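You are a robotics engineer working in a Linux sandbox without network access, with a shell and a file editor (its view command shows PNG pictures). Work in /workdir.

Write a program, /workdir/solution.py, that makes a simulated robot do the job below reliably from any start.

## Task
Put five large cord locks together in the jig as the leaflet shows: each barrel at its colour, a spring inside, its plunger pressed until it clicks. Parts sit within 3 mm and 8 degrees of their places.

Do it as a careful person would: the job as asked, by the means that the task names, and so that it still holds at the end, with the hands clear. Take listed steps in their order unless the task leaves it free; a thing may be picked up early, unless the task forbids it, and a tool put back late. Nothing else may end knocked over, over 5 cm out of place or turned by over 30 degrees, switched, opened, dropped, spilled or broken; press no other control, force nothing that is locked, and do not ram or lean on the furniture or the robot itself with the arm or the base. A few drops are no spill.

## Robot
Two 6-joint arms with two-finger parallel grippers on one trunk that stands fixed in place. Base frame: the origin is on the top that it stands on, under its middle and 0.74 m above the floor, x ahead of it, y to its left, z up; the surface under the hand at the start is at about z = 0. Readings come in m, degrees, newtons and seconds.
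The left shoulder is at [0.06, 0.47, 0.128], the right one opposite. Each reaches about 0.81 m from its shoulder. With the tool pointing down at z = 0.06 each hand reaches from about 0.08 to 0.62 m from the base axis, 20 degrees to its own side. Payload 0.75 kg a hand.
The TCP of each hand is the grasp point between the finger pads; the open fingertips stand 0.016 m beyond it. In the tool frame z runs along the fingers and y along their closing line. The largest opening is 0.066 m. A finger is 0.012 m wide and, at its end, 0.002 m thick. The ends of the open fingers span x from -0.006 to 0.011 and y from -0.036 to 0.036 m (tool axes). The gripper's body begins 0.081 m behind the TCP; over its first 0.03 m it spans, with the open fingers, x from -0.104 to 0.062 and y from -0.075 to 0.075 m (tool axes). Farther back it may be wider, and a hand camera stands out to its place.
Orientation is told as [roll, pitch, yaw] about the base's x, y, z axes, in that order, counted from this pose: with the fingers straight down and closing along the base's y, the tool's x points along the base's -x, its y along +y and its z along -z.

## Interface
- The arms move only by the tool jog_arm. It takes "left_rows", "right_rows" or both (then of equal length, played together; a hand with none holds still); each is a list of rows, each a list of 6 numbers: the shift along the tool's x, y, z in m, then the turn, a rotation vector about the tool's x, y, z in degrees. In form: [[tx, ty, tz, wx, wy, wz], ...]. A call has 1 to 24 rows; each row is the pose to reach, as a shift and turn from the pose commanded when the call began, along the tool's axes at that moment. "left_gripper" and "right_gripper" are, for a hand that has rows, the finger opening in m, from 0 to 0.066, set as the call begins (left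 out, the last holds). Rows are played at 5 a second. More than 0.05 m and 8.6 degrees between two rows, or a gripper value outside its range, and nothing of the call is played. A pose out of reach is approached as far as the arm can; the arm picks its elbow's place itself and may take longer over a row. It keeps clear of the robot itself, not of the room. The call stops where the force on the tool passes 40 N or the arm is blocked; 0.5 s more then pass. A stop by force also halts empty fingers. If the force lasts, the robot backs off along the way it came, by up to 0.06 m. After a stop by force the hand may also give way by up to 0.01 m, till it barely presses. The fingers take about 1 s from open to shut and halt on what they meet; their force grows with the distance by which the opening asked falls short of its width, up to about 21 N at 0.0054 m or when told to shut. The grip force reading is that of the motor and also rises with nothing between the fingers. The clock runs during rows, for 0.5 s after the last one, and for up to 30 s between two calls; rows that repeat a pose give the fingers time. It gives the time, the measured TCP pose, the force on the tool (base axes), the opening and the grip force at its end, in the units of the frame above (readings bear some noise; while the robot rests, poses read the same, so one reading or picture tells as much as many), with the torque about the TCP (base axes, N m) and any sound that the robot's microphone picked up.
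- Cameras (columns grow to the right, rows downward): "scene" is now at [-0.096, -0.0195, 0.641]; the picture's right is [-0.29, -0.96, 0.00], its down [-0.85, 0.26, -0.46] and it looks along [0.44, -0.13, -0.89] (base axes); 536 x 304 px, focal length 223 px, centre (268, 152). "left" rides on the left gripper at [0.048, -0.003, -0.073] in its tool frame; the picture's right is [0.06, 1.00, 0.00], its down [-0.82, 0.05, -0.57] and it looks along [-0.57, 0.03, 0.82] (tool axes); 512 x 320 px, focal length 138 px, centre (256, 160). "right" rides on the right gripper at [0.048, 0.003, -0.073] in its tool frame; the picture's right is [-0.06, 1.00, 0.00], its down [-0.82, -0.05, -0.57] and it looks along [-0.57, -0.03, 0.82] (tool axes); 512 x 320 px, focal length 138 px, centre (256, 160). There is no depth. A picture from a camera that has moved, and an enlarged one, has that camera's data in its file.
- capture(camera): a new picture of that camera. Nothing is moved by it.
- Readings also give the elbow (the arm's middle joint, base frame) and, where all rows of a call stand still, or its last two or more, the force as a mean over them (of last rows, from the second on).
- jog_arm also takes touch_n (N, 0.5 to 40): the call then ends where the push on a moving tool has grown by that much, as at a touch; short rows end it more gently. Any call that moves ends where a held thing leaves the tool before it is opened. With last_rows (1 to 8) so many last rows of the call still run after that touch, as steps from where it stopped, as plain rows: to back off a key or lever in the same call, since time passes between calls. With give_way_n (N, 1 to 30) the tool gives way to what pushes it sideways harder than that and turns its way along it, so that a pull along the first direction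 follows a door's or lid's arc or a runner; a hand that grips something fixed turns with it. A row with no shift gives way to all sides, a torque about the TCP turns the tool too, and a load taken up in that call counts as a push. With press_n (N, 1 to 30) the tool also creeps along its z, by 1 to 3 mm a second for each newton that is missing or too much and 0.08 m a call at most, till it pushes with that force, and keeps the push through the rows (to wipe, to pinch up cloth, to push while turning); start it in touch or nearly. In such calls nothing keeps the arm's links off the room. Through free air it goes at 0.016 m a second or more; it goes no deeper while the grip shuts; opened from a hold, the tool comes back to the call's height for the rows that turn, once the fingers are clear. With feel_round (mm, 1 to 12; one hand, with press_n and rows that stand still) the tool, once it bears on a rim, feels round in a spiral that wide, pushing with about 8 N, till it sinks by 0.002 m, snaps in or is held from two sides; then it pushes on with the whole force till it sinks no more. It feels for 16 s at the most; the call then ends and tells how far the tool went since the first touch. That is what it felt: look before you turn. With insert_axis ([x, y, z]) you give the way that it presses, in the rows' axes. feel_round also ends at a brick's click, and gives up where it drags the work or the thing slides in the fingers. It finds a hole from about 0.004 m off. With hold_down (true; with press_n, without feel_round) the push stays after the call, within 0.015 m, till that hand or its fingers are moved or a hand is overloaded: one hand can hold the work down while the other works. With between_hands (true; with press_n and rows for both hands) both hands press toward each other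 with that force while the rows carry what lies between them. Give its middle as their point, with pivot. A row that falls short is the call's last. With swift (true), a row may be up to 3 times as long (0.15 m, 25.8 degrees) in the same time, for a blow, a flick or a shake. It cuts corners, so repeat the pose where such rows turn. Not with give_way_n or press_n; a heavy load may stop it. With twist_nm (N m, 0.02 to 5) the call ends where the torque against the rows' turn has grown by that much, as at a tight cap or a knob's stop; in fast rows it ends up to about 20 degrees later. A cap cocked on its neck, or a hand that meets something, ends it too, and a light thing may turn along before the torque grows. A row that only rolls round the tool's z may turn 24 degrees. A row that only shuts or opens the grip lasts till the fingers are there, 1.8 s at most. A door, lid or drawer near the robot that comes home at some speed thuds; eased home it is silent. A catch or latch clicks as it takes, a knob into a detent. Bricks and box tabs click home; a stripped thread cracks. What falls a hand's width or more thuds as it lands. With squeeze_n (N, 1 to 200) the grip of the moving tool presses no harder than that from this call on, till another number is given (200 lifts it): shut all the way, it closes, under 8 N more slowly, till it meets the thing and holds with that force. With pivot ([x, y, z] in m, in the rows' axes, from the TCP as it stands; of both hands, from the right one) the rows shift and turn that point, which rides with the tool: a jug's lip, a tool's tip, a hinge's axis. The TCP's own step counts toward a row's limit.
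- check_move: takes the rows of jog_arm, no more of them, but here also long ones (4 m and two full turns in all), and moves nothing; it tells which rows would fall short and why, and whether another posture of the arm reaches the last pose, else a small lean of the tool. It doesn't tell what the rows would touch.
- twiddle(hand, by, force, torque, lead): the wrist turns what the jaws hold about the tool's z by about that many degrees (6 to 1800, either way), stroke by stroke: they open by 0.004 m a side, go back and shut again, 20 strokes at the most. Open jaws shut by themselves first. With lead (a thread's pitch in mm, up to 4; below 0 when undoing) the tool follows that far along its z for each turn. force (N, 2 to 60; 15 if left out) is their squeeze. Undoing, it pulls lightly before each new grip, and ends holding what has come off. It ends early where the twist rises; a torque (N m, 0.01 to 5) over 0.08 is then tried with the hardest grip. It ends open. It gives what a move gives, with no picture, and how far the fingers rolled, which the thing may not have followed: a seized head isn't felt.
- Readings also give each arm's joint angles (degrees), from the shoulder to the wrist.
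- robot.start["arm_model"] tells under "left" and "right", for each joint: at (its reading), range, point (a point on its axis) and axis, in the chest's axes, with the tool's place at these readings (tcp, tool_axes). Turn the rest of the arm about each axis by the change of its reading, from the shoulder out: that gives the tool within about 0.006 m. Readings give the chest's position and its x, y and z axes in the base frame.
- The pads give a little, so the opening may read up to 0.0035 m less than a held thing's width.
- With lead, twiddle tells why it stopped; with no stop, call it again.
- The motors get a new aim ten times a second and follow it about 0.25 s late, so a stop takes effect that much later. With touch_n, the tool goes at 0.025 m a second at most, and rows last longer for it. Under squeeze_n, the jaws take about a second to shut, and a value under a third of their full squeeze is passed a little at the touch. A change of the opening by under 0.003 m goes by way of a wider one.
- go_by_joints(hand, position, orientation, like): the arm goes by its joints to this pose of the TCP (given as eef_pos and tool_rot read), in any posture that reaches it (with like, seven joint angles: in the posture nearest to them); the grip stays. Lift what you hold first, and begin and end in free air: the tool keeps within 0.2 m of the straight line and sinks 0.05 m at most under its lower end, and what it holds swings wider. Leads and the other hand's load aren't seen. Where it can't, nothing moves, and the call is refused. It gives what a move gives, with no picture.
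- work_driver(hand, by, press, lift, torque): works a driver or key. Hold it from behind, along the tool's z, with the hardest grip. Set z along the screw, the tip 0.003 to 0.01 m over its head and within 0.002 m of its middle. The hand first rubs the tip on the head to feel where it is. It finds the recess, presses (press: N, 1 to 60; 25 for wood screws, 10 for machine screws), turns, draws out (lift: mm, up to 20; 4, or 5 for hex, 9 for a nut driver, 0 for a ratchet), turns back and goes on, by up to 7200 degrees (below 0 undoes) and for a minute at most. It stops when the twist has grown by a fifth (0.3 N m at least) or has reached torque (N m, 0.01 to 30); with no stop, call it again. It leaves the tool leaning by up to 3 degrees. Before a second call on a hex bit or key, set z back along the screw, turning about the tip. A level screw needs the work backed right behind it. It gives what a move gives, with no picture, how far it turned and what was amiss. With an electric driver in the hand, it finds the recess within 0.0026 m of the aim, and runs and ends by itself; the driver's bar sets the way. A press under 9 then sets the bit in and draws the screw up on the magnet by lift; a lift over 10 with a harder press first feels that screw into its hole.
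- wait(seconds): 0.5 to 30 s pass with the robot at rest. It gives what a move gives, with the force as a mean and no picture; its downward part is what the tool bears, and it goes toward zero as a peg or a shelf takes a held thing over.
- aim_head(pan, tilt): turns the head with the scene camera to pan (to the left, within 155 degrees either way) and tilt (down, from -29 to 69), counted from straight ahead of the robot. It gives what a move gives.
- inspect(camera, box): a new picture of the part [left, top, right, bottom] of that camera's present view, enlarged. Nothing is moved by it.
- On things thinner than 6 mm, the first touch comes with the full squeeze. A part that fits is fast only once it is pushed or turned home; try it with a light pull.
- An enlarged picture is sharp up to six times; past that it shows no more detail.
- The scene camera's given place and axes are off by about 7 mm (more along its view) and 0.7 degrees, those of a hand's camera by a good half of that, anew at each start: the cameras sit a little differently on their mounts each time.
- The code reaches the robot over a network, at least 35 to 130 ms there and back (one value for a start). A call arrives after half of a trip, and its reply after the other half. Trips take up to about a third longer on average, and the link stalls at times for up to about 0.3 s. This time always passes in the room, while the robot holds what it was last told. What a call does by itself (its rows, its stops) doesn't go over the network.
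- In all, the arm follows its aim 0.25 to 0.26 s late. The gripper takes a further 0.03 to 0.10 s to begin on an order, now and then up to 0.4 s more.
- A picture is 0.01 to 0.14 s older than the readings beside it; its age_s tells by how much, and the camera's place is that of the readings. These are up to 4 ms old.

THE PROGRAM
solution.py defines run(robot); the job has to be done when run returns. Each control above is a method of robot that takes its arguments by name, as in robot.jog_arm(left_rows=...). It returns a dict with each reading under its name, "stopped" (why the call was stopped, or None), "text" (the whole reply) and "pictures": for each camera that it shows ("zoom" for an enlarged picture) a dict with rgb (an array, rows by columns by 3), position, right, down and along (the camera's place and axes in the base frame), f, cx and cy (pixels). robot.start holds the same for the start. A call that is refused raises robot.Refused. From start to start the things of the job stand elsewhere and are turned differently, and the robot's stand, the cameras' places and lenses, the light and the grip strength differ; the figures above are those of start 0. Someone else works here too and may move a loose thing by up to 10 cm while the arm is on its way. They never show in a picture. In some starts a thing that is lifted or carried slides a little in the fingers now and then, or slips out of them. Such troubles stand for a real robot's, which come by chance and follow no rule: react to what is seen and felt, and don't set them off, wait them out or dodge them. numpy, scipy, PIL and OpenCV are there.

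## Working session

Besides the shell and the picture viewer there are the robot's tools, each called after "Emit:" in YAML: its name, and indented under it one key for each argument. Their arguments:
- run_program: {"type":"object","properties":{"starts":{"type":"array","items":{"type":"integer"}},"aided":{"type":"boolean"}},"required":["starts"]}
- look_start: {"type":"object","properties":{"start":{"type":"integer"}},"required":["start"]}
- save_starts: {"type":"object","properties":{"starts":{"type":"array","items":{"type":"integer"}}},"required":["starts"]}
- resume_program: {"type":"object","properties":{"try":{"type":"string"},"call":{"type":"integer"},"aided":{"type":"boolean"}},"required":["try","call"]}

Start 0 reads:
clock: 0.0
left_eef_pos: [0.2878, -0.0002, 0.2126]
left_tool_rot: [0.8, 0.5, -0.4]
left_wrist_force: [0.3, 0.6, -0.5]
left_moment: [0.03, -0.02, 0.01]
left_grip_width: 0.066
left_gripper_force: 0.0
left_joint angles: [64.1, 41.2, 0.0, 29.8, 0.1, 110.0, 63.7]
left_elbow: [0.1659, 0.2521, 0.315]
right_eef_pos: [0.3418, -0.239, 0.2154]
right_tool_rot: [-0.5, 0.4, 0.2]
right_wrist_force: [0.6, 1.1, 0.4]
right_moment: [-0.04, 0.0, 0.0]
right_grip_width: 0.066
right_gripper_force: 0.1
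right_joint angles: [39.4, 1.4, 0.0, 90.8, -0.1, 88.5, 39.1]
right_elbow: [0.1122, -0.4279, 0.4258]
chest position: [0.0001, 0.0001, 0.1278]
chest axes: [[1.0, -0.0002, 0.0], [0.0002, 1.0, 0.0], [0.0, 0.0, 1.0]]
head pan, tilt: [-17.0, 62.9]
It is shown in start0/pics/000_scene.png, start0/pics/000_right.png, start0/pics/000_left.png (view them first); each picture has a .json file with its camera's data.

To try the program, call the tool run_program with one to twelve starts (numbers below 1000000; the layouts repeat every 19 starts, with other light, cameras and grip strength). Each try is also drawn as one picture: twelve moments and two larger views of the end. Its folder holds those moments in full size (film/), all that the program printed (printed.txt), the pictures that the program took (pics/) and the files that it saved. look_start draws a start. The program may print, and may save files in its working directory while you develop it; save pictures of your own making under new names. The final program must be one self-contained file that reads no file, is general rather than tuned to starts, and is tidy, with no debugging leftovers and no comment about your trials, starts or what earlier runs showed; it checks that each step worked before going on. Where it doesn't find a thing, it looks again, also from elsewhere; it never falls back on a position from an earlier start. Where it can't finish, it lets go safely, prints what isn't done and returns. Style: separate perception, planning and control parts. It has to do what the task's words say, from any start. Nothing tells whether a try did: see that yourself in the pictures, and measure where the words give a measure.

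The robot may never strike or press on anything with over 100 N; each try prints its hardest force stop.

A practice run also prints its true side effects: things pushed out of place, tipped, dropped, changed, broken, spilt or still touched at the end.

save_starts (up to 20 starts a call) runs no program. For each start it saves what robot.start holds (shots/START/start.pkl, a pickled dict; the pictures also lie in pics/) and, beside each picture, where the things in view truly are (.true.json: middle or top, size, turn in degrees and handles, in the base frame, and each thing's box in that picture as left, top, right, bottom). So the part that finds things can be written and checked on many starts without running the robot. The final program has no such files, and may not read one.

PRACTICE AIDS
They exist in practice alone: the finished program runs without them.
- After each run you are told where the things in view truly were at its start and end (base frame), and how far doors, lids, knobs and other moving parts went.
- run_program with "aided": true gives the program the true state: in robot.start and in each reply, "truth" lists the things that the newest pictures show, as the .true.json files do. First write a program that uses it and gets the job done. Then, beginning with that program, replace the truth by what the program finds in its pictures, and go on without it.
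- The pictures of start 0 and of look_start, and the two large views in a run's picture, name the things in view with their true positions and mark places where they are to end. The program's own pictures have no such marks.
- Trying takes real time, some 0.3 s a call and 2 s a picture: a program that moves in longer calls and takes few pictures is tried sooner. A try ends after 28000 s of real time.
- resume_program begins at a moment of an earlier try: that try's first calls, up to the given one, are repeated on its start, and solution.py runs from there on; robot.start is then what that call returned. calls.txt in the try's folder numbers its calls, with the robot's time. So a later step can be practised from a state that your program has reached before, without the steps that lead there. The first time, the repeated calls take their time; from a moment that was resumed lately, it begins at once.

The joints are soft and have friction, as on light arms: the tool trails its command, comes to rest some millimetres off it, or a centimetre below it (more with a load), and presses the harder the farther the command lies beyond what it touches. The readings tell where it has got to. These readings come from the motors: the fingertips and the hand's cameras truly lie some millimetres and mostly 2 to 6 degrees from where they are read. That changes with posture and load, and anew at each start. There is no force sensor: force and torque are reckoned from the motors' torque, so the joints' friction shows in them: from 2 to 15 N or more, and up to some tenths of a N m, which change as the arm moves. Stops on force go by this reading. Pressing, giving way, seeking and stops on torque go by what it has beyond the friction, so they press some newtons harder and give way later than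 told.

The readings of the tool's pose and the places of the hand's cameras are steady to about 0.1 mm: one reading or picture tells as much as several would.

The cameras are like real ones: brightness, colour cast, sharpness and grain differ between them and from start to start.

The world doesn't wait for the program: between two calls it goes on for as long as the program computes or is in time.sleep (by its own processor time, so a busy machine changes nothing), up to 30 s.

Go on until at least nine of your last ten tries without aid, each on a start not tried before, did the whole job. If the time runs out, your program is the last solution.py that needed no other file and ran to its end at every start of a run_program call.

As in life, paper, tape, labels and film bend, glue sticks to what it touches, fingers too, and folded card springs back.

```bash
cd /workdir; ls -laR . | head -50; cat start0/pics/*.json; nproc; free -g; python3 -c "import cv2, scipy, numpy; print(cv2.__version__, scipy.__version__, numpy.__version__)"; pip list 2>/dev/null
```

```text
.:
total 16
drwxr-xr-x  4 agent agent 4096 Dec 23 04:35 .
drwxr-xr-x 22 root  root  4096 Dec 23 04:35 ..
drwxr-xr-x  2 agent agent 4096 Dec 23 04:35 pics
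drwxr-xr-x  3 agent agent 4096 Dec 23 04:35 start0

./pics:
total 8
drwxr-xr-x 2 agent agent 4096 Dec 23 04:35 .
drwxr-xr-x 4 agent agent 4096 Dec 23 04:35 ..

./start0:
total 12
drwxr-xr-x 3 agent agent 4096 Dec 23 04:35 .
drwxr-xr-x 4 agent agent 4096 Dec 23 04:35 ..
drwxr-xr-x 2 agent agent 4096 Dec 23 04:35 pics

./start0/pics:
total 752
drwxr-xr-x 2 agent agent   4096 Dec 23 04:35 .
drwxr-xr-x 3 agent agent   4096 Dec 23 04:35 ..
-rw-r--r-- 1 agent agent    198 Jan  1  1970 000_left.json
-rw-r--r-- 1 agent agent 217430 Jan  1  1970 000_left.png
-rw-r--r-- 1 agent agent    200 Jan  1  1970 000_right.json
-rw-r--r-- 1 agent agent 226750 Jan  1  1970 000_right.png
-rw-r--r-- 1 agent agent    197 Jan  1  1970 000_scene.json
-rw-r--r-- 1 agent agent 295627 Jan  1  1970 000_scene.png
{"position": [0.2403, -0.003, 0.2856], "right": [-0.0533, 0.9985, 0.0144], "down": [0.8217, 0.0357, 0.5688], "along": [0.5674, 0.0421, -0.8224], "f": 138.1, "cx": 256.0, "cy": 160.0, "age_s": 0.033}{"position": [0.2952, -0.2363, 0.2899], "right": [0.0558, 0.9984, -0.0087], "down": [0.8206, -0.0409, 0.5701], "along": [0.5688, -0.039, -0.8216], "f": 138.1, "cx": 256.0, "cy": 160.0, "age_s": 0.034}{"position": [-0.096, -0.0195, 0.641], "right": [-0.292, -0.9564, 0.0], "down": [-0.8513, 0.2599, -0.4558], "along": [0.436, -0.1331, -0.8901], "f": 223.3, "cx": 268.0, "cy": 152.0, "age_s": 0.019}2
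               total        used        free      shared  buff/cache   available
Mem:               3           0           3           0           0           3
Swap:              0           0           0
4.12.0 1.16.1 2.3.5
```

View /workdir/start0/pics/000_scene.png

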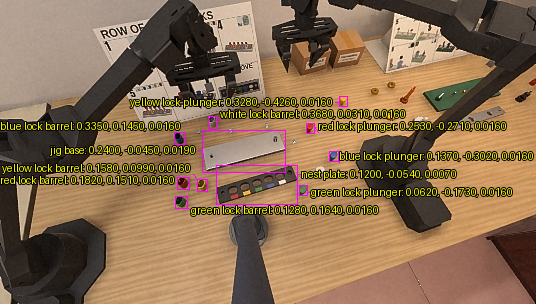

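View /workdir/start0/pics/000_right.png

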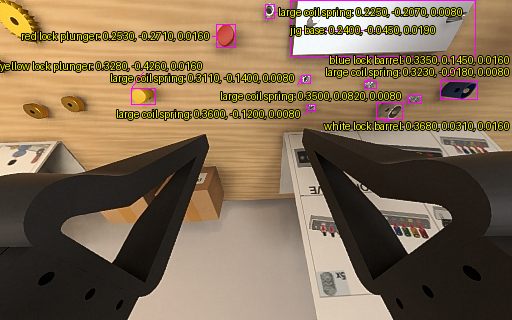

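View /workdir/start0/pics/000_left.png

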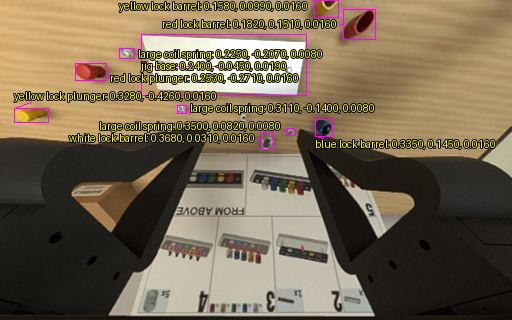

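Emit:
save_starts:
  starts: [0,1,2,3,4,5,6,7,8,9,10,11,12,13,14,15,16,17,18]

```text
shots/0: start.pkl, pics/000_scene.true.json, pics/000_right.true.json, pics/000_left.true.json
shots/1: start.pkl, pics/000_scene.true.json, pics/000_right.true.json, pics/000_left.true.json
shots/2: start.pkl, pics/000_scene.true.json, pics/000_right.true.json, pics/000_left.true.json
shots/3: start.pkl, pics/000_scene.true.json, pics/000_right.true.json, pics/000_left.true.json
shots/4: start.pkl, pics/000_scene.true.json, pics/000_right.true.json, pics/000_left.true.json
shots/5: start.pkl, pics/000_scene.true.json, pics/000_right.true.json, pics/000_left.true.json
shots/6: start.pkl, pics/000_scene.true.json, pics/000_right.true.json, pics/000_left.true.json
shots/7: start.pkl, pics/000_scene.true.json, pics/000_right.true.json, pics/000_left.true.json
shots/8: start.pkl, pics/000_scene.true.json, pics/000_right.true.json, pics/000_left.true.json
shots/9: start.pkl, pics/000_scene.true.json, pics/000_right.true.json, pics/000_left.true.json
shots/10: start.pkl, pics/000_scene.true.json, pics/000_right.true.json, pics/000_left.true.json
shots/11: start.pkl, pics/000_scene.true.json, pics/000_right.true.json, pics/000_left.true.json
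shots/12: start.pkl, pics/000_scene.true.json, pics/000_right.true.json, pics/000_left.true.json
shots/13: start.pkl, pics/000_scene.true.json, pics/000_right.true.json, pics/000_left.true.json
shots/14: start.pkl, pics/000_scene.true.json, pics/000_right.true.json, pics/000_left.true.json
shots/15: start.pkl, pics/000_scene.true.json, pics/000_right.true.json, pics/000_left.true.json
shots/16: start.pkl, pics/000_scene.true.json, pics/000_right.true.json, pics/000_left.true.json
shots/17: start.pkl, pics/000_scene.true.json, pics/000_right.true.json, pics/000_left.true.json
shots/18: start.pkl, pics/000_scene.true.json, pics/000_right.true.json, pics/000_left.true.json
```

Emit:
look_start:
  start: 1

```text
clock: 0.0
left_eef_pos: [0.3723, 0.1871, 0.2137]
left_tool_rot: [0.6, 0.8, -0.3]
left_wrist_force: [-0.1, -0.2, -0.2]
left_moment: [0.03, 0.01, 0.01]
left_grip_width: 0.066
left_gripper_force: 0.1
left_joint angles: [42.1, 12.8, 0.0, 76.0, 0.1, 92.2, 41.8]
left_elbow: [0.1531, 0.3859, 0.4071]
right_eef_pos: [0.3319, -0.1175, 0.2368]
right_tool_rot: [-0.7, 0.5, 0.2]
right_wrist_force: [0.1, 0.8, 0.1]
right_moment: [-0.02, 0.05, 0.01]
right_grip_width: 0.066
right_gripper_force: 0.0
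right_joint angles: [52.3, 18.5, 0.0, 63.3, 0.0, 99.1, 52.1]
right_elbow: [0.153, -0.3501, 0.3939]
chest position: [0.0002, 0.0001, 0.128]
chest axes: [[1.0, -0.0002, 0.0], [0.0002, 1.0, 0.0], [0.0, 0.0, 1.0]]
head pan, tilt: [2.2, 60.1]
pictures: runs/002_start1/pics/000_scene.png, runs/002_start1/pics/000_right.png, runs/002_start1/pics/000_left.png
```

```bash
cd /workdir; ls -R runs shots/0; for f in shots/0/pics/*.true.json; do echo $f; python3 -c "
import json,sys
d=json.load(open('$f'))
for t in (d if isinstance(d,list) else d.items()): print(t)
"; done; python3 -c "
import pickle
d=pickle.load(open('shots/0/start.pkl','rb'))
for k,v in d.items():
    if k!='pictures': print(k, ':', v)
print({k:{kk:(vv if kk!='rgb' else vv.shape) for kk,vv in v.items()} for k,v in d['pictures'].items()})
"
```

```text
runs:
002_start1

runs/002_start1:
pics

runs/002_start1/pics:
000_left.json
000_left.png
000_right.json
000_right.png
000_scene.json
000_scene.png

shots/0:
pics
start.pkl

shots/0/pics:
000_left.json
000_left.png
000_left.true.json
000_right.json
000_right.png
000_right.true.json
000_scene.json
000_scene.png
000_scene.true.json
shots/0/pics/000_left.true.json
('time_s', 0.0)
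('things', [{'name': 'jig base', 'centre': [0.24, -0.045, 0.019], 'size': [0.25, 0.075, 0.038], 'yaw': -90.0, 'tilt': 0, 'foot_top_z': [0.0, 0.038], 'box': [141, 34, 306, 95]}, {'name': 'nest plate', 'centre': [0.12, -0.054, 0.007], 'size': [0.234, 0.047, 0.014], 'yaw': -89.0, 'tilt': 0, 'foot_top_z': [0.0, 0.014]}, {'name': 'red lock barrel', 'centre': [0.182, 0.151, 0.016], 'size': [0.026, 0.02, 0.032], 'yaw': 144.0, 'tilt': 0, 'foot_top_z': [0.0, 0.032], 'box': [343, 9, 375, 39]}, {'name': 'large coil spring', 'centre': [0.35, 0.082, 0.008], 'size': [0.012, 0.012, 0.015], 'yaw': -84.0, 'tilt': 0, 'foot_top_z': [0.0, 0.015], 'box': [287, 128, 294, 135]}, {'name': 'yellow lock barrel', 'centre': [0.158, 0.099, 0.016], 'size': [0.026, 0.02, 0.032], 'yaw': 151.0, 'tilt': 0, 'foot_top_z': [0.0, 0.032], 'box': [314, 0, 338, 17]}, {'name': 'large coil spring', 'centre': [0.323, -0.018, 0.008], 'size': [0.012, 0.012, 0.015], 'yaw': -85.0, 'tilt': 0, 'foot_top_z': [0.0, 0.015]}, {'name': 'green lock barrel', 'centre': [0.128, 0.164, 0.016], 'size': [0.026, 0.02, 0.032], 'yaw': -31.0, 'tilt': 0, 'foot_top_z': [0.0, 0.032]}, {'name': 'large coil spring', 'centre': [0.311, -0.14, 0.008], 'size': [0.012, 0.012, 0.015], 'yaw': -177.0, 'tilt': 0, 'foot_top_z': [0.0, 0.015], 'box': [177, 105, 186, 113]}, {'name': 'blue lock barrel', 'centre': [0.335, 0.145, 0.016], 'size': [0.026, 0.02, 0.032], 'yaw': 176.0, 'tilt': 0, 'foot_top_z': [0.0, 0.032], 'box': [315, 119, 332, 136]}, {'name': 'large coil spring', 'centre': [0.36, -0.12, 0.008], 'size': [0.012, 0.012, 0.015], 'yaw': 12.0, 'tilt': 0, 'foot_top_z': [0.0, 0.015]}, {'name': 'white lock barrel', 'centre': [0.368, 0.031, 0.016], 'size': [0.026, 0.02, 0.032], 'yaw': -17.0, 'tilt': 0, 'foot_top_z': [0.0, 0.032], 'box': [261, 132, 273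, 149]}, {'name': 'large coil spring', 'centre': [0.225, -0.207, 0.008], 'size': [0.012, 0.012, 0.015], 'yaw': -74.0, 'tilt': 0, 'foot_top_z': [0.0, 0.015], 'box': [119, 48, 134, 58]}, {'name': 'red lock plunger', 'centre': [0.253, -0.271, 0.016], 'size': [0.026, 0.02, 0.031], 'yaw': -54.0, 'tilt': 0, 'foot_top_z': [0.0, 0.031], 'box': [75, 63, 106, 80]}, {'name': 'yellow lock plunger', 'centre': [0.328, -0.426, 0.016], 'size': [0.026, 0.02, 0.031], 'yaw': -58.0, 'tilt': 0, 'foot_top_z': [0.0, 0.031], 'box': [14, 108, 48, 122]}, {'name': 'green lock plunger', 'centre': [0.062, -0.173, 0.016], 'size': [0.026, 0.02, 0.031], 'yaw': -48.0, 'tilt': 0, 'foot_top_z': [0.0, 0.031]}, {'name': 'blue lock plunger', 'centre': [0.137, -0.302, 0.016], 'size': [0.026, 0.02, 0.031], 'yaw': -51.0, 'tilt': 0, 'foot_top_z': [0.0, 0.031]}])
shots/0/pics/000_right.true.json
('time_s', 0.0)
('things', [{'name': 'jig base', 'centre': [0.24, -0.045, 0.019], 'size': [0.25, 0.075, 0.038], 'yaw': -90.0, 'tilt': 0, 'foot_top_z': [0.0, 0.038], 'box': [290, 0, 475, 56]}, {'name': 'nest plate', 'centre': [0.12, -0.054, 0.007], 'size': [0.234, 0.047, 0.014], 'yaw': -89.0, 'tilt': 0, 'foot_top_z': [0.0, 0.014]}, {'name': 'red lock barrel', 'centre': [0.182, 0.151, 0.016], 'size': [0.026, 0.02, 0.032], 'yaw': 144.0, 'tilt': 0, 'foot_top_z': [0.0, 0.032]}, {'name': 'large coil spring', 'centre': [0.35, 0.082, 0.008], 'size': [0.012, 0.012, 0.015], 'yaw': -84.0, 'tilt': 0, 'foot_top_z': [0.0, 0.015], 'box': [408, 95, 421, 103]}, {'name': 'yellow lock barrel', 'centre': [0.158, 0.099, 0.016], 'size': [0.026, 0.02, 0.032], 'yaw': 151.0, 'tilt': 0, 'foot_top_z': [0.0, 0.032]}, {'name': 'large coil spring', 'centre': [0.323, -0.018, 0.008], 'size': [0.012, 0.012, 0.015], 'yaw': -85.0, 'tilt': 0, 'foot_top_z':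 [0.0, 0.015], 'box': [364, 81, 376, 88]}, {'name': 'green lock barrel', 'centre': [0.128, 0.164, 0.016], 'size': [0.026, 0.02, 0.032], 'yaw': -31.0, 'tilt': 0, 'foot_top_z': [0.0, 0.032]}, {'name': 'large coil spring', 'centre': [0.311, -0.14, 0.008], 'size': [0.012, 0.012, 0.015], 'yaw': -177.0, 'tilt': 0, 'foot_top_z': [0.0, 0.015], 'box': [301, 75, 310, 83]}, {'name': 'blue lock barrel', 'centre': [0.335, 0.145, 0.016], 'size': [0.026, 0.02, 0.032], 'yaw': 176.0, 'tilt': 0, 'foot_top_z': [0.0, 0.032], 'box': [440, 81, 477, 99]}, {'name': 'large coil spring', 'centre': [0.36, -0.12, 0.008], 'size': [0.012, 0.012, 0.015], 'yaw': 12.0, 'tilt': 0, 'foot_top_z': [0.0, 0.015], 'box': [307, 104, 315, 111]}, {'name': 'white lock barrel', 'centre': [0.368, 0.031, 0.016], 'size': [0.026, 0.02, 0.032], 'yaw': -17.0, 'tilt': 0, 'foot_top_z': [0.0, 0.032], 'box': [376, 102, 402, 119]}, {'name': 'large coil spring', 'centre': [0.225, -0.207, 0.008], 'size': [0.012, 0.012, 0.015], 'yaw': -74.0, 'tilt': 0, 'foot_top_z': [0.0, 0.015], 'box': [265, 4, 274, 18]}, {'name': 'red lock plunger', 'centre': [0.253, -0.271, 0.016], 'size': [0.026, 0.02, 0.031], 'yaw': -54.0, 'tilt': 0, 'foot_top_z': [0.0, 0.031], 'box': [216, 24, 235, 47]}, {'name': 'yellow lock plunger', 'centre': [0.328, -0.426, 0.016], 'size': [0.026, 0.02, 0.031], 'yaw': -58.0, 'tilt': 0, 'foot_top_z': [0.0, 0.031], 'box': [131, 88, 155, 104]}, {'name': 'green lock plunger', 'centre': [0.062, -0.173, 0.016], 'size': [0.026, 0.02, 0.031], 'yaw': -48.0, 'tilt': 0, 'foot_top_z': [0.0, 0.031]}, {'name': 'blue lock plunger', 'centre': [0.137, -0.302, 0.016], 'size': [0.026, 0.02, 0.031], 'yaw': -51.0, 'tilt': 0, 'foot_top_z': [0.0, 0.031]}])
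shots/0/pics/000_scene.true.json
('time_s', 0.0)
('things', [{'name': 'jig base', 'centre': [0.24, -0.045, 0.019], 'size': [0.25, 0.075, 0.038], 'yaw': -90.0, 'tilt': 0, 'foot_top_z': [0.0, 0.038], 'box': [202, 130, 285, 172]}, {'name': 'nest plate', 'centre': [0.12, -0.054, 0.007], 'size': [0.234, 0.047, 0.014], 'yaw': -89.0, 'tilt': 0, 'foot_top_z': [0.0, 0.014], 'box': [216, 165, 297, 204]}, {'name': 'red lock barrel', 'centre': [0.182, 0.151, 0.016], 'size': [0.026, 0.02, 0.032], 'yaw': 144.0, 'tilt': 0, 'foot_top_z': [0.0, 0.032], 'box': [177, 177, 189, 189]}, {'name': 'large coil spring', 'centre': [0.35, 0.082, 0.008], 'size': [0.012, 0.012, 0.015], 'yaw': -84.0, 'tilt': 0, 'foot_top_z': [0.0, 0.015]}, {'name': 'yellow lock barrel', 'centre': [0.158, 0.099, 0.016], 'size': [0.026, 0.02, 0.032], 'yaw': 151.0, 'tilt': 0, 'foot_top_z': [0.0, 0.032], 'box': [197, 179, 207, 191]}, {'name': 'large coil spring', 'centre': [0.323, -0.018, 0.008], 'size': [0.012, 0.012, 0.015], 'yaw': -85.0, 'tilt': 0, 'foot_top_z': [0.0, 0.015]}, {'name': 'green lock barrel', 'centre': [0.128, 0.164, 0.016], 'size': [0.026, 0.02, 0.032], 'yaw': -31.0, 'tilt': 0, 'foot_top_z': [0.0, 0.032], 'box': [175, 196, 187, 208]}, {'name': 'large coil spring', 'centre': [0.311, -0.14, 0.008], 'size': [0.012, 0.012, 0.015], 'yaw': -177.0, 'tilt': 0, 'foot_top_z': [0.0, 0.015]}, {'name': 'blue lock barrel', 'centre': [0.335, 0.145, 0.016], 'size': [0.026, 0.02, 0.032], 'yaw': 176.0, 'tilt': 0, 'foot_top_z': [0.0, 0.032], 'box': [174, 132, 184, 144]}, {'name': 'large coil spring', 'centre': [0.36, -0.12, 0.008], 'size': [0.012, 0.012, 0.015], 'yaw': 12.0, 'tilt': 0, 'foot_top_z': [0.0, 0.015]}, {'name': 'white lock barrel', 'centre': [0.368, 0.031, 0.016], 'size': [0.026, 0.02, 0.032], 'yaw': -17.0, 'tilt':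 0, 'foot_top_z': [0.0, 0.032], 'box': [208, 116, 216, 128]}, {'name': 'large coil spring', 'centre': [0.225, -0.207, 0.008], 'size': [0.012, 0.012, 0.015], 'yaw': -74.0, 'tilt': 0, 'foot_top_z': [0.0, 0.015]}, {'name': 'red lock plunger', 'centre': [0.253, -0.271, 0.016], 'size': [0.026, 0.02, 0.031], 'yaw': -54.0, 'tilt': 0, 'foot_top_z': [0.0, 0.031], 'box': [306, 123, 314, 133]}, {'name': 'yellow lock plunger', 'centre': [0.328, -0.426, 0.016], 'size': [0.026, 0.02, 0.031], 'yaw': -58.0, 'tilt': 0, 'foot_top_z': [0.0, 0.031], 'box': [339, 96, 347, 106]}, {'name': 'green lock plunger', 'centre': [0.062, -0.173, 0.016], 'size': [0.026, 0.02, 0.031], 'yaw': -48.0, 'tilt': 0, 'foot_top_z': [0.0, 0.031], 'box': [299, 185, 307, 195]}, {'name': 'blue lock plunger', 'centre': [0.137, -0.302, 0.016], 'size': [0.026, 0.02, 0.031], 'yaw': -51.0, 'tilt': 0, 'foot_top_z': [0.0, 0.031], 'box': [329, 151, 338, 161]}])
stopped : None
text : clock: 0.0
left_eef_pos: [0.2878, -0.0002, 0.2126]
left_tool_rot: [0.8, 0.5, -0.4]
left_wrist_force: [0.3, 0.6, -0.5]
left_moment: [0.03, -0.02, 0.01]
left_grip_width: 0.066
left_gripper_force: 0.0
left_joint angles: [64.1, 41.2, 0.0, 29.8, 0.1, 110.0, 63.7]
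left_elbow: [0.1659, 0.2521, 0.315]
right_eef_pos: [0.3418, -0.239, 0.2154]
right_tool_rot: [-0.5, 0.4, 0.2]
right_wrist_force: [0.6, 1.1, 0.4]
right_moment: [-0.04, 0.0, 0.0]
right_grip_width: 0.066
right_gripper_force: 0.1
right_joint angles: [39.4, 1.4, 0.0, 90.8, -0.1, 88.5, 39.1]
right_elbow: [0.1122, -0.4279, 0.4258]
chest position: [0.0001, 0.0001, 0.1278]
chest axes: [[1.0, -0.0002, 0.0], [0.0002, 1.0, 0.0], [0.0, 0.0, 1.0]]
head pan, tilt: [-17.0, 62.9]
clock : 0.0
left_eef_pos : [0.2878, -0.0002, 0.2126]
left_tool_rot : [0.8, 0.5, -0.4]
left_wrist_force : [0.3, 0.6, -0.5]
left_moment : [0.03, -0.02, 0.01]
left_grip_width : 0.066
left_gripper_force : 0.0
left_joint angles : [64.1, 41.2, 0.0, 29.8, 0.1, 110.0, 63.7]
left_elbow : [0.1659, 0.2521, 0.315]
right_eef_pos : [0.3418, -0.239, 0.2154]
right_tool_rot : [-0.5, 0.4, 0.2]
right_wrist_force : [0.6, 1.1, 0.4]
right_moment : [-0.04, 0.0, 0.0]
right_grip_width : 0.066
right_gripper_force : 0.1
right_joint angles : [39.4, 1.4, 0.0, 90.8, -0.1, 88.5, 39.1]
right_elbow : [0.1122, -0.4279, 0.4258]
chest position : [0.0001, 0.0001, 0.1278]
chest axes : [[1.0, -0.0002, 0.0], [0.0002, 1.0, 0.0], [0.0, 0.0, 1.0]]
head pan, tilt : [-17.0, 62.9]
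arm_model : {'left': {'at': [64.11, 41.19, 0.0, 29.8, 0.15, 110.0, 63.73], 'range': [[-175.0, 175.0], [-104.0, 70.0], [0.0, 0.0], [2.0, 178.0], [-175.0, 175.0], [-105.0, 126.0], [-175.0, 175.0]], 'point': [[0.06, 0.47, -0.048], [0.06, 0.47, 0.0], [0.06, 0.47, 0.0], [0.1658, 0.252, 0.1866], [0.2484, 0.0818, 0.2518], [0.2897, -0.0032, 0.2843], [0.2886, -0.0017, 0.1796]], 'axis': [[0.0, 0.0, -1.0], [0.8996, 0.4366, 0.0], [0.0, 0.0, 0.0], [0.8996, 0.4366, 0.0], [-0.4128, 0.8506, -0.3258], [0.9, 0.4359, -0.0024], [0.0097, -0.0144, 0.9998]], 'slides': [False, False, False, False, False, False, False], 'tcp': [0.2878, -0.0003, 0.0846], 'tool_axes': [[-0.9999, 0.0067, 0.009], [0.0069, 0.9999, 0.0144], [-0.0089, 0.0144, -0.9999]]}, 'right': {'at': [39.35, 1.4, 0.0, 90.79, -0.06, 88.47, 39.11], 'range': [[-175.0, 175.0], [-104.0, 70.0], [0.0, 0.0], [2.0, 178.0], [-175.0, 175.0], [-105.0, 126.0], [-175.0, 175.0]], 'point': [[0.06, -0.47, -0.048], [0.06, -0.47, 0.0], [0.06, -0.47, 0.0], [0.1117, -0.4276, 0.2985], [0.2663, -0.3009, 0.2908], [0.3435, -0.2375, 0.287], [0.3427, -0.2383, 0.1823]], 'axis': [[0.0, 0.0, 1.0], [-0.6341, 0.7733, 0.0], [0.0, 0.0, 0.0], [-0.6341, 0.7733, 0.0], [0.7727, 0.6336, -0.0382], [-0.6341, 0.7732, -0.001], [-0.0082, -0.0081, -0.9999]], 'slides': [False, False, False, False, False, False, False], 'tcp': [0.342, -0.2391, 0.0873], 'tool_axes': [[-1.0, -0.0034, 0.0075], [-0.0035, 1.0, -0.0081], [-0.0074, -0.0081, -0.9999]]}}
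{'scene': {'position': array([-0.096 , -0.0195,  0.641 ]), 'right': array([-0.292 , -0.9564,  0.    ]), 'down': array([-0.8513,  0.2599, -0.4558]), 'along': array([ 0.436 , -0.1331, -0.8901]), 'f': 223.3, 'cx': 268.0, 'cy': 152.0, 'age_s': 0.019, 'rgb': (304, 536, 3)}, 'right': {'position': array([ 0.2952, -0.2363,  0.2899]), 'right': array([ 0.0558,  0.9984, -0.0087]), 'down': array([ 0.8206, -0.0409,  0.5701]), 'along': array([ 0.5688, -0.039 , -0.8216]), 'f': 138.1, 'cx': 256.0, 'cy': 160.0, 'age_s': 0.034, 'rgb': (320, 512, 3)}, 'left': {'position': array([ 0.2403, -0.003 ,  0.2856]), 'right': array([-0.0533,  0.9985,  0.0144]), 'down': array([0.8217, 0.0357, 0.5688]), 'along': array([ 0.5674,  0.0421, -0.8224]), 'f': 138.1, 'cx': 256.0, 'cy': 160.0, 'age_s': 0.033, 'rgb': (320, 512, 3)}}
```

View /workdir/runs/002_start1/pics/000_scene.png

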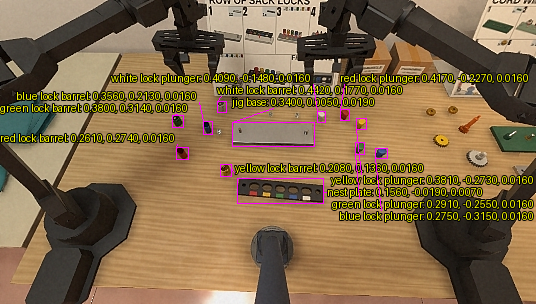

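```bash
cd /workdir; mkdir -p dev; cat > dev/base.py <<'EOF'
import numpy as np, cv2, pickle
from scipy.spatial.transform import Rotation as Rot
R0=np.diag([-1.,1,-1])
def rot_of(rpy): return Rot.from_euler('xyz',rpy,degrees=True).as_matrix()@R0
class Arm:
    def __init__(s,robot,side):
        s.r=robot; s.side=side; s.last=robot.start
        s.p=np.array(robot.start[side+'_eef_pos']); s.R=rot_of(robot.start[side+'_tool_rot'])
    def rows(s,p,R,step=0.04,ang=8,hold=0):
        d=s.R.T@(np.array(p)-s.p); w=Rot.from_matrix(s.R.T@R).as_rotvec(degrees=True)
        n=int(max(1,np.ceil(np.linalg.norm(d)/step),np.ceil(np.linalg.norm(w)/ang)))
        rows=[list(np.r_[d,w]*(i+1)/n) for i in range(n)]
        return rows+[rows[-1]]*hold
    def go(s,p,R=None,grip=None,step=0.04,hold=0,**kw):
        if R is None: R=s.R
        a={s.side+'_rows':s.rows(p,R,step,hold=hold)}
        if grip is not None: a[s.side+'_gripper']=grip
        s.last=s.r.jog_arm(**a,**kw); s.p=np.array(p,float); s.R=R
        return s.last
    @property
    def pos(s): return np.array(s.last[s.side+'_eef_pos'])
EOF
cat dev/base.py > solution.py; cat >> solution.py <<'EOF'
def run(robot):
    L=Arm(robot,'left'); R=Arm(robot,'right')
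    r=L.go([0.25,0.42,0.25],R0); print(r['text']); print(r.keys(), r['pictures'].keys())
    r=R.go([0.25,-0.42,0.25],R0); print(r['text'])
    r=robot.aim_head(pan=0,tilt=45); print(r['text'])
    r=robot.capture(camera='scene'); print(r['text'])
    r=robot.inspect(camera='scene',box=[170,20,370,150]); print(r['text']); print({k:v for k,v in r['pictures']['zoom'].items() if k!='rgb'}, r['pictures']['zoom']['rgb'].shape)
    r=robot.inspect(camera='scene',box=[170,40,270,100]);print({k:v for k,v in r['pictures']['zoom'].items() if k!='rgb'}, r['pictures']['zoom']['rgb'].shape)
    r=robot.inspect(camera='scene',box=[170,150,370,280])
EOF
```

```text
(no output)
```

Emit:
run_program:
  starts: [1]

```text
start 1: the program ran to its end; ended at 6 s after 7 calls; force stops 0; side effects: none; picture: runs/003_start1/film.png
truly, at the start (base frame, m): jig base middle [0.34, 0.005, 0.019], turned -90.0 degrees; nest plate middle [0.156, -0.019, 0.007], turned -94.0 degrees; red lock barrel middle [0.261, 0.274, 0.016], turned -126.0 degrees; large coil spring middle [0.347, 0.175, 0.008], turned 13.0 degrees; yellow lock barrel middle [0.208, 0.136, 0.016], turned 124.0 degrees; green lock barrel middle [0.38, 0.314, 0.016], turned 140.0 degrees; large coil spring middle [0.461, -0.05, 0.008], turned 12.0 degrees; blue lock barrel middle [0.356, 0.213, 0.016], turned -160.0 degrees; large coil spring middle [0.422, 0.013, 0.008], turned -102.0 degrees; white lock barrel middle [0.442, 0.177, 0.016], turned 127.0 degrees; large coil spring middle [0.419, -0.074, 0.008], turned 141.0 degrees; red lock plunger middle [0.417, -0.227, 0.016], turned -150.0 degrees; yellow lock plunger middle [0.381, -0.273, 0.016], turned -41.0 degrees; green lock plunger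 middle [0.291, -0.255, 0.016], turned 162.0 degrees; blue lock plunger middle [0.275, -0.315, 0.016], turned 94.0 degrees; white lock plunger middle [0.409, -0.148, 0.016], turned -145.0 degrees
truly, at the end (base frame, m): jig base middle [0.34, 0.005, 0.019], turned -90.0 degrees; nest plate middle [0.156, -0.019, 0.007], turned -94.0 degrees; red lock barrel middle [0.261, 0.274, 0.016], turned -126.0 degrees; large coil spring middle [0.347, 0.175, 0.008], turned 13.0 degrees; yellow lock barrel middle [0.208, 0.136, 0.016], turned 124.0 degrees; large coil spring middle [0.468, 0.011, 0.008], turned 96.0 degrees; green lock barrel middle [0.38, 0.314, 0.016], turned 140.0 degrees; large coil spring middle [0.461, -0.05, 0.008], turned 12.0 degrees; blue lock barrel middle [0.356, 0.213, 0.016], turned -160.0 degrees; large coil spring middle [0.422, 0.013, 0.008], turned -102.0 degrees; white lock barrel middle [0.442, 0.177, 0.016], turned 127.0 degrees; large coil spring middle [0.419, -0.074, 0.008], turned 141.0 degrees; red lock plunger middle [0.417, -0.227, 0.016], turned -150.0 degrees; yellow lock plunger middle [0.381, -0.273, 0.016], turned -41.0 degrees; green lock plunger middle [0.291, -0.255, 0.016], turned 162.0 degrees; blue lock plunger middle [0.275, -0.315, 0.016], turned 94.0 degrees
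_eef_pos', 'left_tool_rot', 'left_wrist_force', 'left_moment', 'left_grip_width', 'left_gripper_force', 'left_joint angles', 'left_elbow', 'right_eef_pos', 'right_tool_rot', 'right_wrist_force', 'right_moment', 'right_grip_width', 'right_gripper_force', 'right_joint angles', 'right_elbow', "left joints allow a turn about the tool's z of", 'chest position', 'chest axes', 'head pan, tilt', 'pictures']) dict_keys([])
clock: 4.3
left_eef_pos: [0.2522, 0.419, 0.2501]
left_tool_rot: [-0.5, -0.2, 0.0]
left_wrist_force: [4.7, -1.9, 1.9]
left_moment: [0.03, -0.16, 0.05]
left_grip_width: 0.066
left_gripper_force: 0.1
left_joint angles: [14.4, -30.4, 0.0, 114.1, 0.4, 96.0, 14.4]
left_elbow: [-0.0369, 0.4951, 0.4172]
right_eef_pos: [0.2518, -0.4188, 0.2503]
right_tool_rot: [0.5, -0.2, -0.1]
right_wrist_force: [4.5, 1.1, 2.5]
right_moment: [-0.01, -0.13, 0.01]
right_grip_width: 0.066
right_gripper_force: 0.1
right_joint angles: [14.5, -30.5, 0.0, 114.1, 0.4, 96.1, 14.7]
right_elbow: [-0.0381, -0.495, 0.417]
right joints allow a turn about the tool's z of: [160.0, -190.0]
chest position: [0.0002, 0.0001, 0.128]
chest axes: [[1.0, 0.0, 0.0], [0.0, 1.0, 0.0], [0.0, 0.0, 1.0]]
head pan, tilt: [2.2, 60.1]
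clock: 5.6
left_eef_pos: [0.252, 0.419, 0.25]
left_tool_rot: [-0.5, -0.2, 0.0]
left_wrist_force: [4.9, -2.5, 1.6]
left_moment: [0.04, -0.16, 0.0]
left_grip_width: 0.066
left_gripper_force: 0.0
left_joint angles: [14.4, -30.4, 0.0, 114.2, 0.4, 96.0, 14.4]
left_elbow: [-0.0369, 0.4951, 0.4172]
right_eef_pos: [0.2507, -0.4188, 0.2501]
right_tool_rot: [0.6, -0.2, 0.1]
right_wrist_force: [4.7, 0.9, 2.5]
right_moment: [-0.05, -0.16, -0.02]
right_grip_width: 0.066
right_gripper_force: 0.1
right_joint angles: [14.4, -30.6, 0.0, 114.3, 0.6, 96.1, 14.4]
right_elbow: [-0.038, -0.495, 0.4161]
chest position: [0.0002, 0.0001, 0.128]
chest axes: [[1.0, 0.0, 0.0], [0.0, 1.0, 0.0], [0.0, 0.0, 1.0]]
head pan, tilt: [0.1, 45.1]
taken
2.34 times; it has an f, cx and cy of its own
{'position': array([-7.300e-02,  1.000e-04,  6.652e-01]), 'right': array([ 0.0015, -1.    ,  0.    ]), 'down': array([-0.708 , -0.0011, -0.7062]), 'along': array([ 0.7062,  0.0011, -0.708 ]), 'f': 563.0, 'cx': 263.3, 'cy': 308.7, 'age_s': 0.105} (304, 536, 3)
{'position': array([-7.300e-02,  1.000e-04,  6.652e-01]), 'right': array([ 0.0015, -1.    ,  0.    ]), 'down': array([-0.708 , -0.0011, -0.7062]), 'along': array([ 0.7062,  0.0011, -0.708 ]), 'f': 1219.8, 'cx': 511.2, 'cy': 567.5, 'age_s': 0.094} (304, 536, 3)
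```

```bash
cd /workdir; ls -R runs/003_start1; cat runs/003_start1/calls.txt; head -30 runs/003_start1/printed.txt
```

```text
runs/003_start1:
calls.txt
film
film.png
pics
printed.txt
solution.py

runs/003_start1/film:
00_0s.png
01_0s.png
02_6s.png
03_6s.png
04_6s.png
05_6s.png
06_6s.png
07_6s.png
08_6s.png
09_6s.png
10_6s.png
11_6s.png

runs/003_start1/pics:
000_left.json
000_left.png
000_right.json
000_right.png
000_scene.json
000_scene.png
005_scene.json
005_scene.png
006_zoom.json
006_zoom.png
007_zoom.json
007_zoom.png
008_zoom.json
008_zoom.png
1 2.1 s jog_arm
2 4.3 s jog_arm
3 5.6 s aim_head
4 5.6 s capture
5 5.7 s inspect
6 5.8 s inspect
7 5.9 s inspect
clock: 2.1
left_eef_pos: [0.2531, 0.419, 0.2507]
left_tool_rot: [-0.5, -0.4, 0.0]
left_wrist_force: [4.4, -1.4, 3.2]
left_moment: [0.05, -0.2, 0.02]
left_grip_width: 0.066
left_gripper_force: 0.1
left_joint angles: [14.5, -30.3, 0.0, 114.0, 0.4, 96.0, 14.5]
left_elbow: [-0.0369, 0.4951, 0.4172]
right_eef_pos: [0.3325, -0.1168, 0.2367]
right_tool_rot: [-0.6, 0.4, 0.2]
right_wrist_force: [2.7, 4.4, 3.3]
right_moment: [-0.12, 0.21, 0.05]
right_grip_width: 0.066
right_gripper_force: 0.1
right_joint angles: [52.3, 18.5, 0.0, 63.3, 0.0, 98.9, 52.1]
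right_elbow: [0.153, -0.3501, 0.3939]
left joints allow a turn about the tool's z of: [190.0, -160.0]
chest position: [0.0002, 0.0001, 0.128]
chest axes: [[1.0, 0.0, 0.0], [0.0, 1.0, 0.0], [0.0, 0.0, 1.0]]
head pan, tilt: [2.2, 60.1]
dict_keys(['stopped', 'text', 'clock', 'left_eef_pos', 'left_tool_rot', 'left_wrist_force', 'left_moment', 'left_grip_width', 'left_gripper_force', 'left_joint angles', 'left_elbow', 'right_eef_pos', 'right_tool_rot', 'right_wrist_force', 'right_moment', 'right_grip_width', 'right_gripper_force', 'right_joint angles', 'right_elbow', "left joints allow a turn about the tool's z of", 'chest position', 'chest axes', 'head pan, tilt', 'pictures']) dict_keys([])
clock: 4.3
left_eef_pos: [0.2522, 0.419, 0.2501]
left_tool_rot: [-0.5, -0.2, 0.0]
left_wrist_force: [4.7, -1.9, 1.9]
left_moment: [0.03, -0.16, 0.05]
left_grip_width: 0.066
left_gripper_force: 0.1
left_joint angles: [14.4, -30.4, 0.0, 114.1, 0.4, 96.0, 14.4]
```

View /workdir/runs/003_start1/film.png

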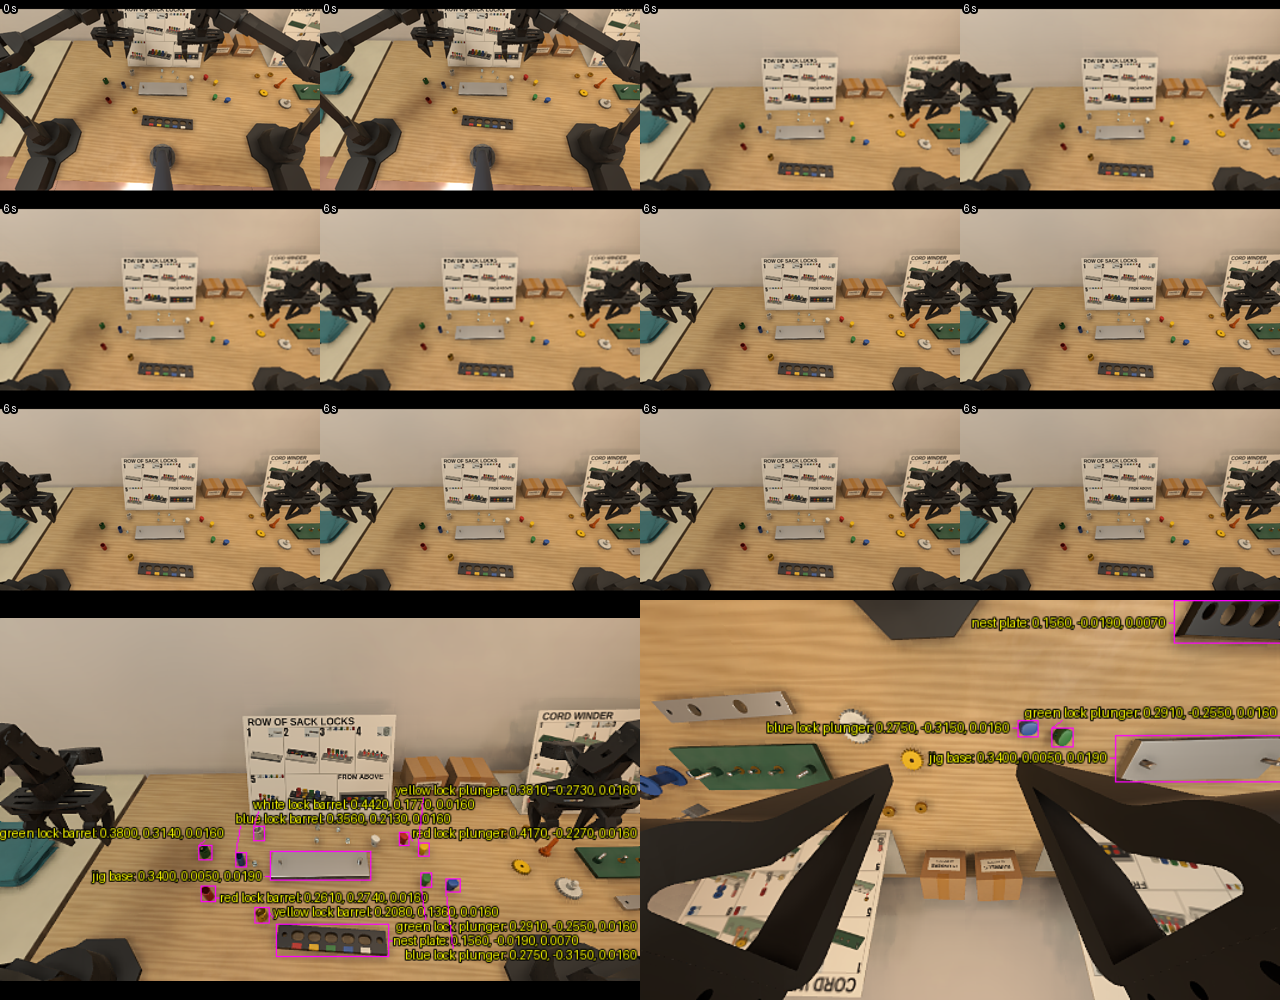

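```bash
cd /workdir; cat dev/base.py > solution.py; cat >> solution.py <<'EOF'
def run(robot):
    L=Arm(robot,'left'); R=Arm(robot,'right')
    r=L.go([0.25,0.42,0.25],R0)
    r=R.go([0.25,-0.42,0.25],R0)
    r=robot.aim_head(pan=0,tilt=45)
    robot.wait(seconds=1)
    r=robot.capture(camera='scene')
    ims=[]
    for b in ([195,78,285,128],[255,78,345,128],[195,120,285,170],[255,120,345,170],[220,175,320,230],[225,245,335,300],[155,165,245,225],[305,170,395,235]):
        r=robot.inspect(camera='scene',box=b); print(r['text']); ims.append(r['pictures']['zoom']['rgb'])
    m=np.vstack([np.hstack(ims[i:i+2]) for i in range(0,4,2)])
    cv2.imwrite('leaf.png',cv2.resize(m[:,:,::-1],None,fx=1.5,fy=1.5,interpolation=cv2.INTER_CUBIC))
    m=np.vstack([np.hstack(ims[i:i+2]) for i in range(4,8,2)])
    cv2.imwrite('parts.png',cv2.resize(m[:,:,::-1],None,fx=1.5,fy=1.5,interpolation=cv2.INTER_CUBIC))
EOF
```

```text
(no output)
```

Emit:
run_program:
  starts: [1]

```text
start 1: the program ran to its end; ended at 8 s after 13 calls; force stops 0; side effects: none; picture: runs/004_start1/film.png
truly, at the start (base frame, m): jig base middle [0.34, 0.005, 0.019], turned -90.0 degrees; nest plate middle [0.156, -0.019, 0.007], turned -94.0 degrees; red lock barrel middle [0.261, 0.274, 0.016], turned -126.0 degrees; large coil spring middle [0.347, 0.175, 0.008], turned 13.0 degrees; yellow lock barrel middle [0.208, 0.136, 0.016], turned 124.0 degrees; green lock barrel middle [0.38, 0.314, 0.016], turned 140.0 degrees; large coil spring middle [0.461, -0.05, 0.008], turned 12.0 degrees; blue lock barrel middle [0.356, 0.213, 0.016], turned -160.0 degrees; large coil spring middle [0.422, 0.013, 0.008], turned -102.0 degrees; white lock barrel middle [0.442,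 0.177, 0.016], turned 127.0 degrees; large coil spring middle [0.419, -0.074, 0.008], turned 141.0 degrees; red lock plunger middle [0.417, -0.227, 0.016], turned -150.0 degrees; yellow lock plunger middle [0.381, -0.273, 0.016], turned -41.0 degrees; green lock plunger middle [0.291, -0.255, 0.016], turned 162.0 degrees; blue lock plunger middle [0.275, -0.315, 0.016], turned 94.0 degrees; white lock plunger middle [0.409, -0.148, 0.016], turned -145.0 degrees
truly, at the end (base frame, m): jig base middle [0.34, 0.005, 0.019], turned -90.0 degrees; nest plate middle [0.156, -0.019, 0.007], turned -94.0 degrees; red lock barrel middle [0.261, 0.274, 0.016], turned -126.0 degrees; yellow lock barrel middle [0.208, 0.136, 0.016], turned 124.0 degrees; green lock barrel middle [0.38, 0.314, 0.016], turned 140.0 degrees; blue lock barrel middle [0.356, 0.213, 0.016], turned -160.0 degrees; large coil spring middle [0.422, 0.013, 0.008], turned -102.0 degrees; white lock barrel middle [0.442, 0.177, 0.016], turned 127.0 degrees; large coil spring middle [0.419, -0.074, 0.008], turned 141.0 degrees; red lock plunger middle [0.417, -0.227, 0.016], turned -150.0 degrees; yellow lock plunger middle [0.381, -0.273, 0.016], turned -41.0 degrees; green lock plunger middle [0.291, -0.255, 0.016], turned 162.0 degrees; blue lock plunger middle [0.275, -0.315, 0.016], turned 94.0 degrees; white lock plunger middle [0.409, -0.148, 0.016], turned -145.0 degrees; idler gear middle [0.33, -0.515, 0.005], turned -90.0 degrees; large gear middle [0.27, -0.6, 0.018], turned -90.0 degrees
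5.96 times; it has an f, cx and cy of its own
5.96 times; it has an f, cx and cy of its own
5.96 times; it has an f, cx and cy of its own
5.96 times; it has an f, cx and cy of its own
5.36 times; it has an f, cx and cy of its own
4.87 times; it has an f, cx and cy of its own
5.07 times; it has an f, cx and cy of its own
4.68 times; it has an f, cx and cy of its own
```

```bash
cd /workdir; ls . runs/004_start1
```

```text
.:
dev
pics
runs
shots
solution.py
start0

runs/004_start1:
calls.txt
film
film.png
leaf.png
parts.png
pics
printed.txt
solution.py
```

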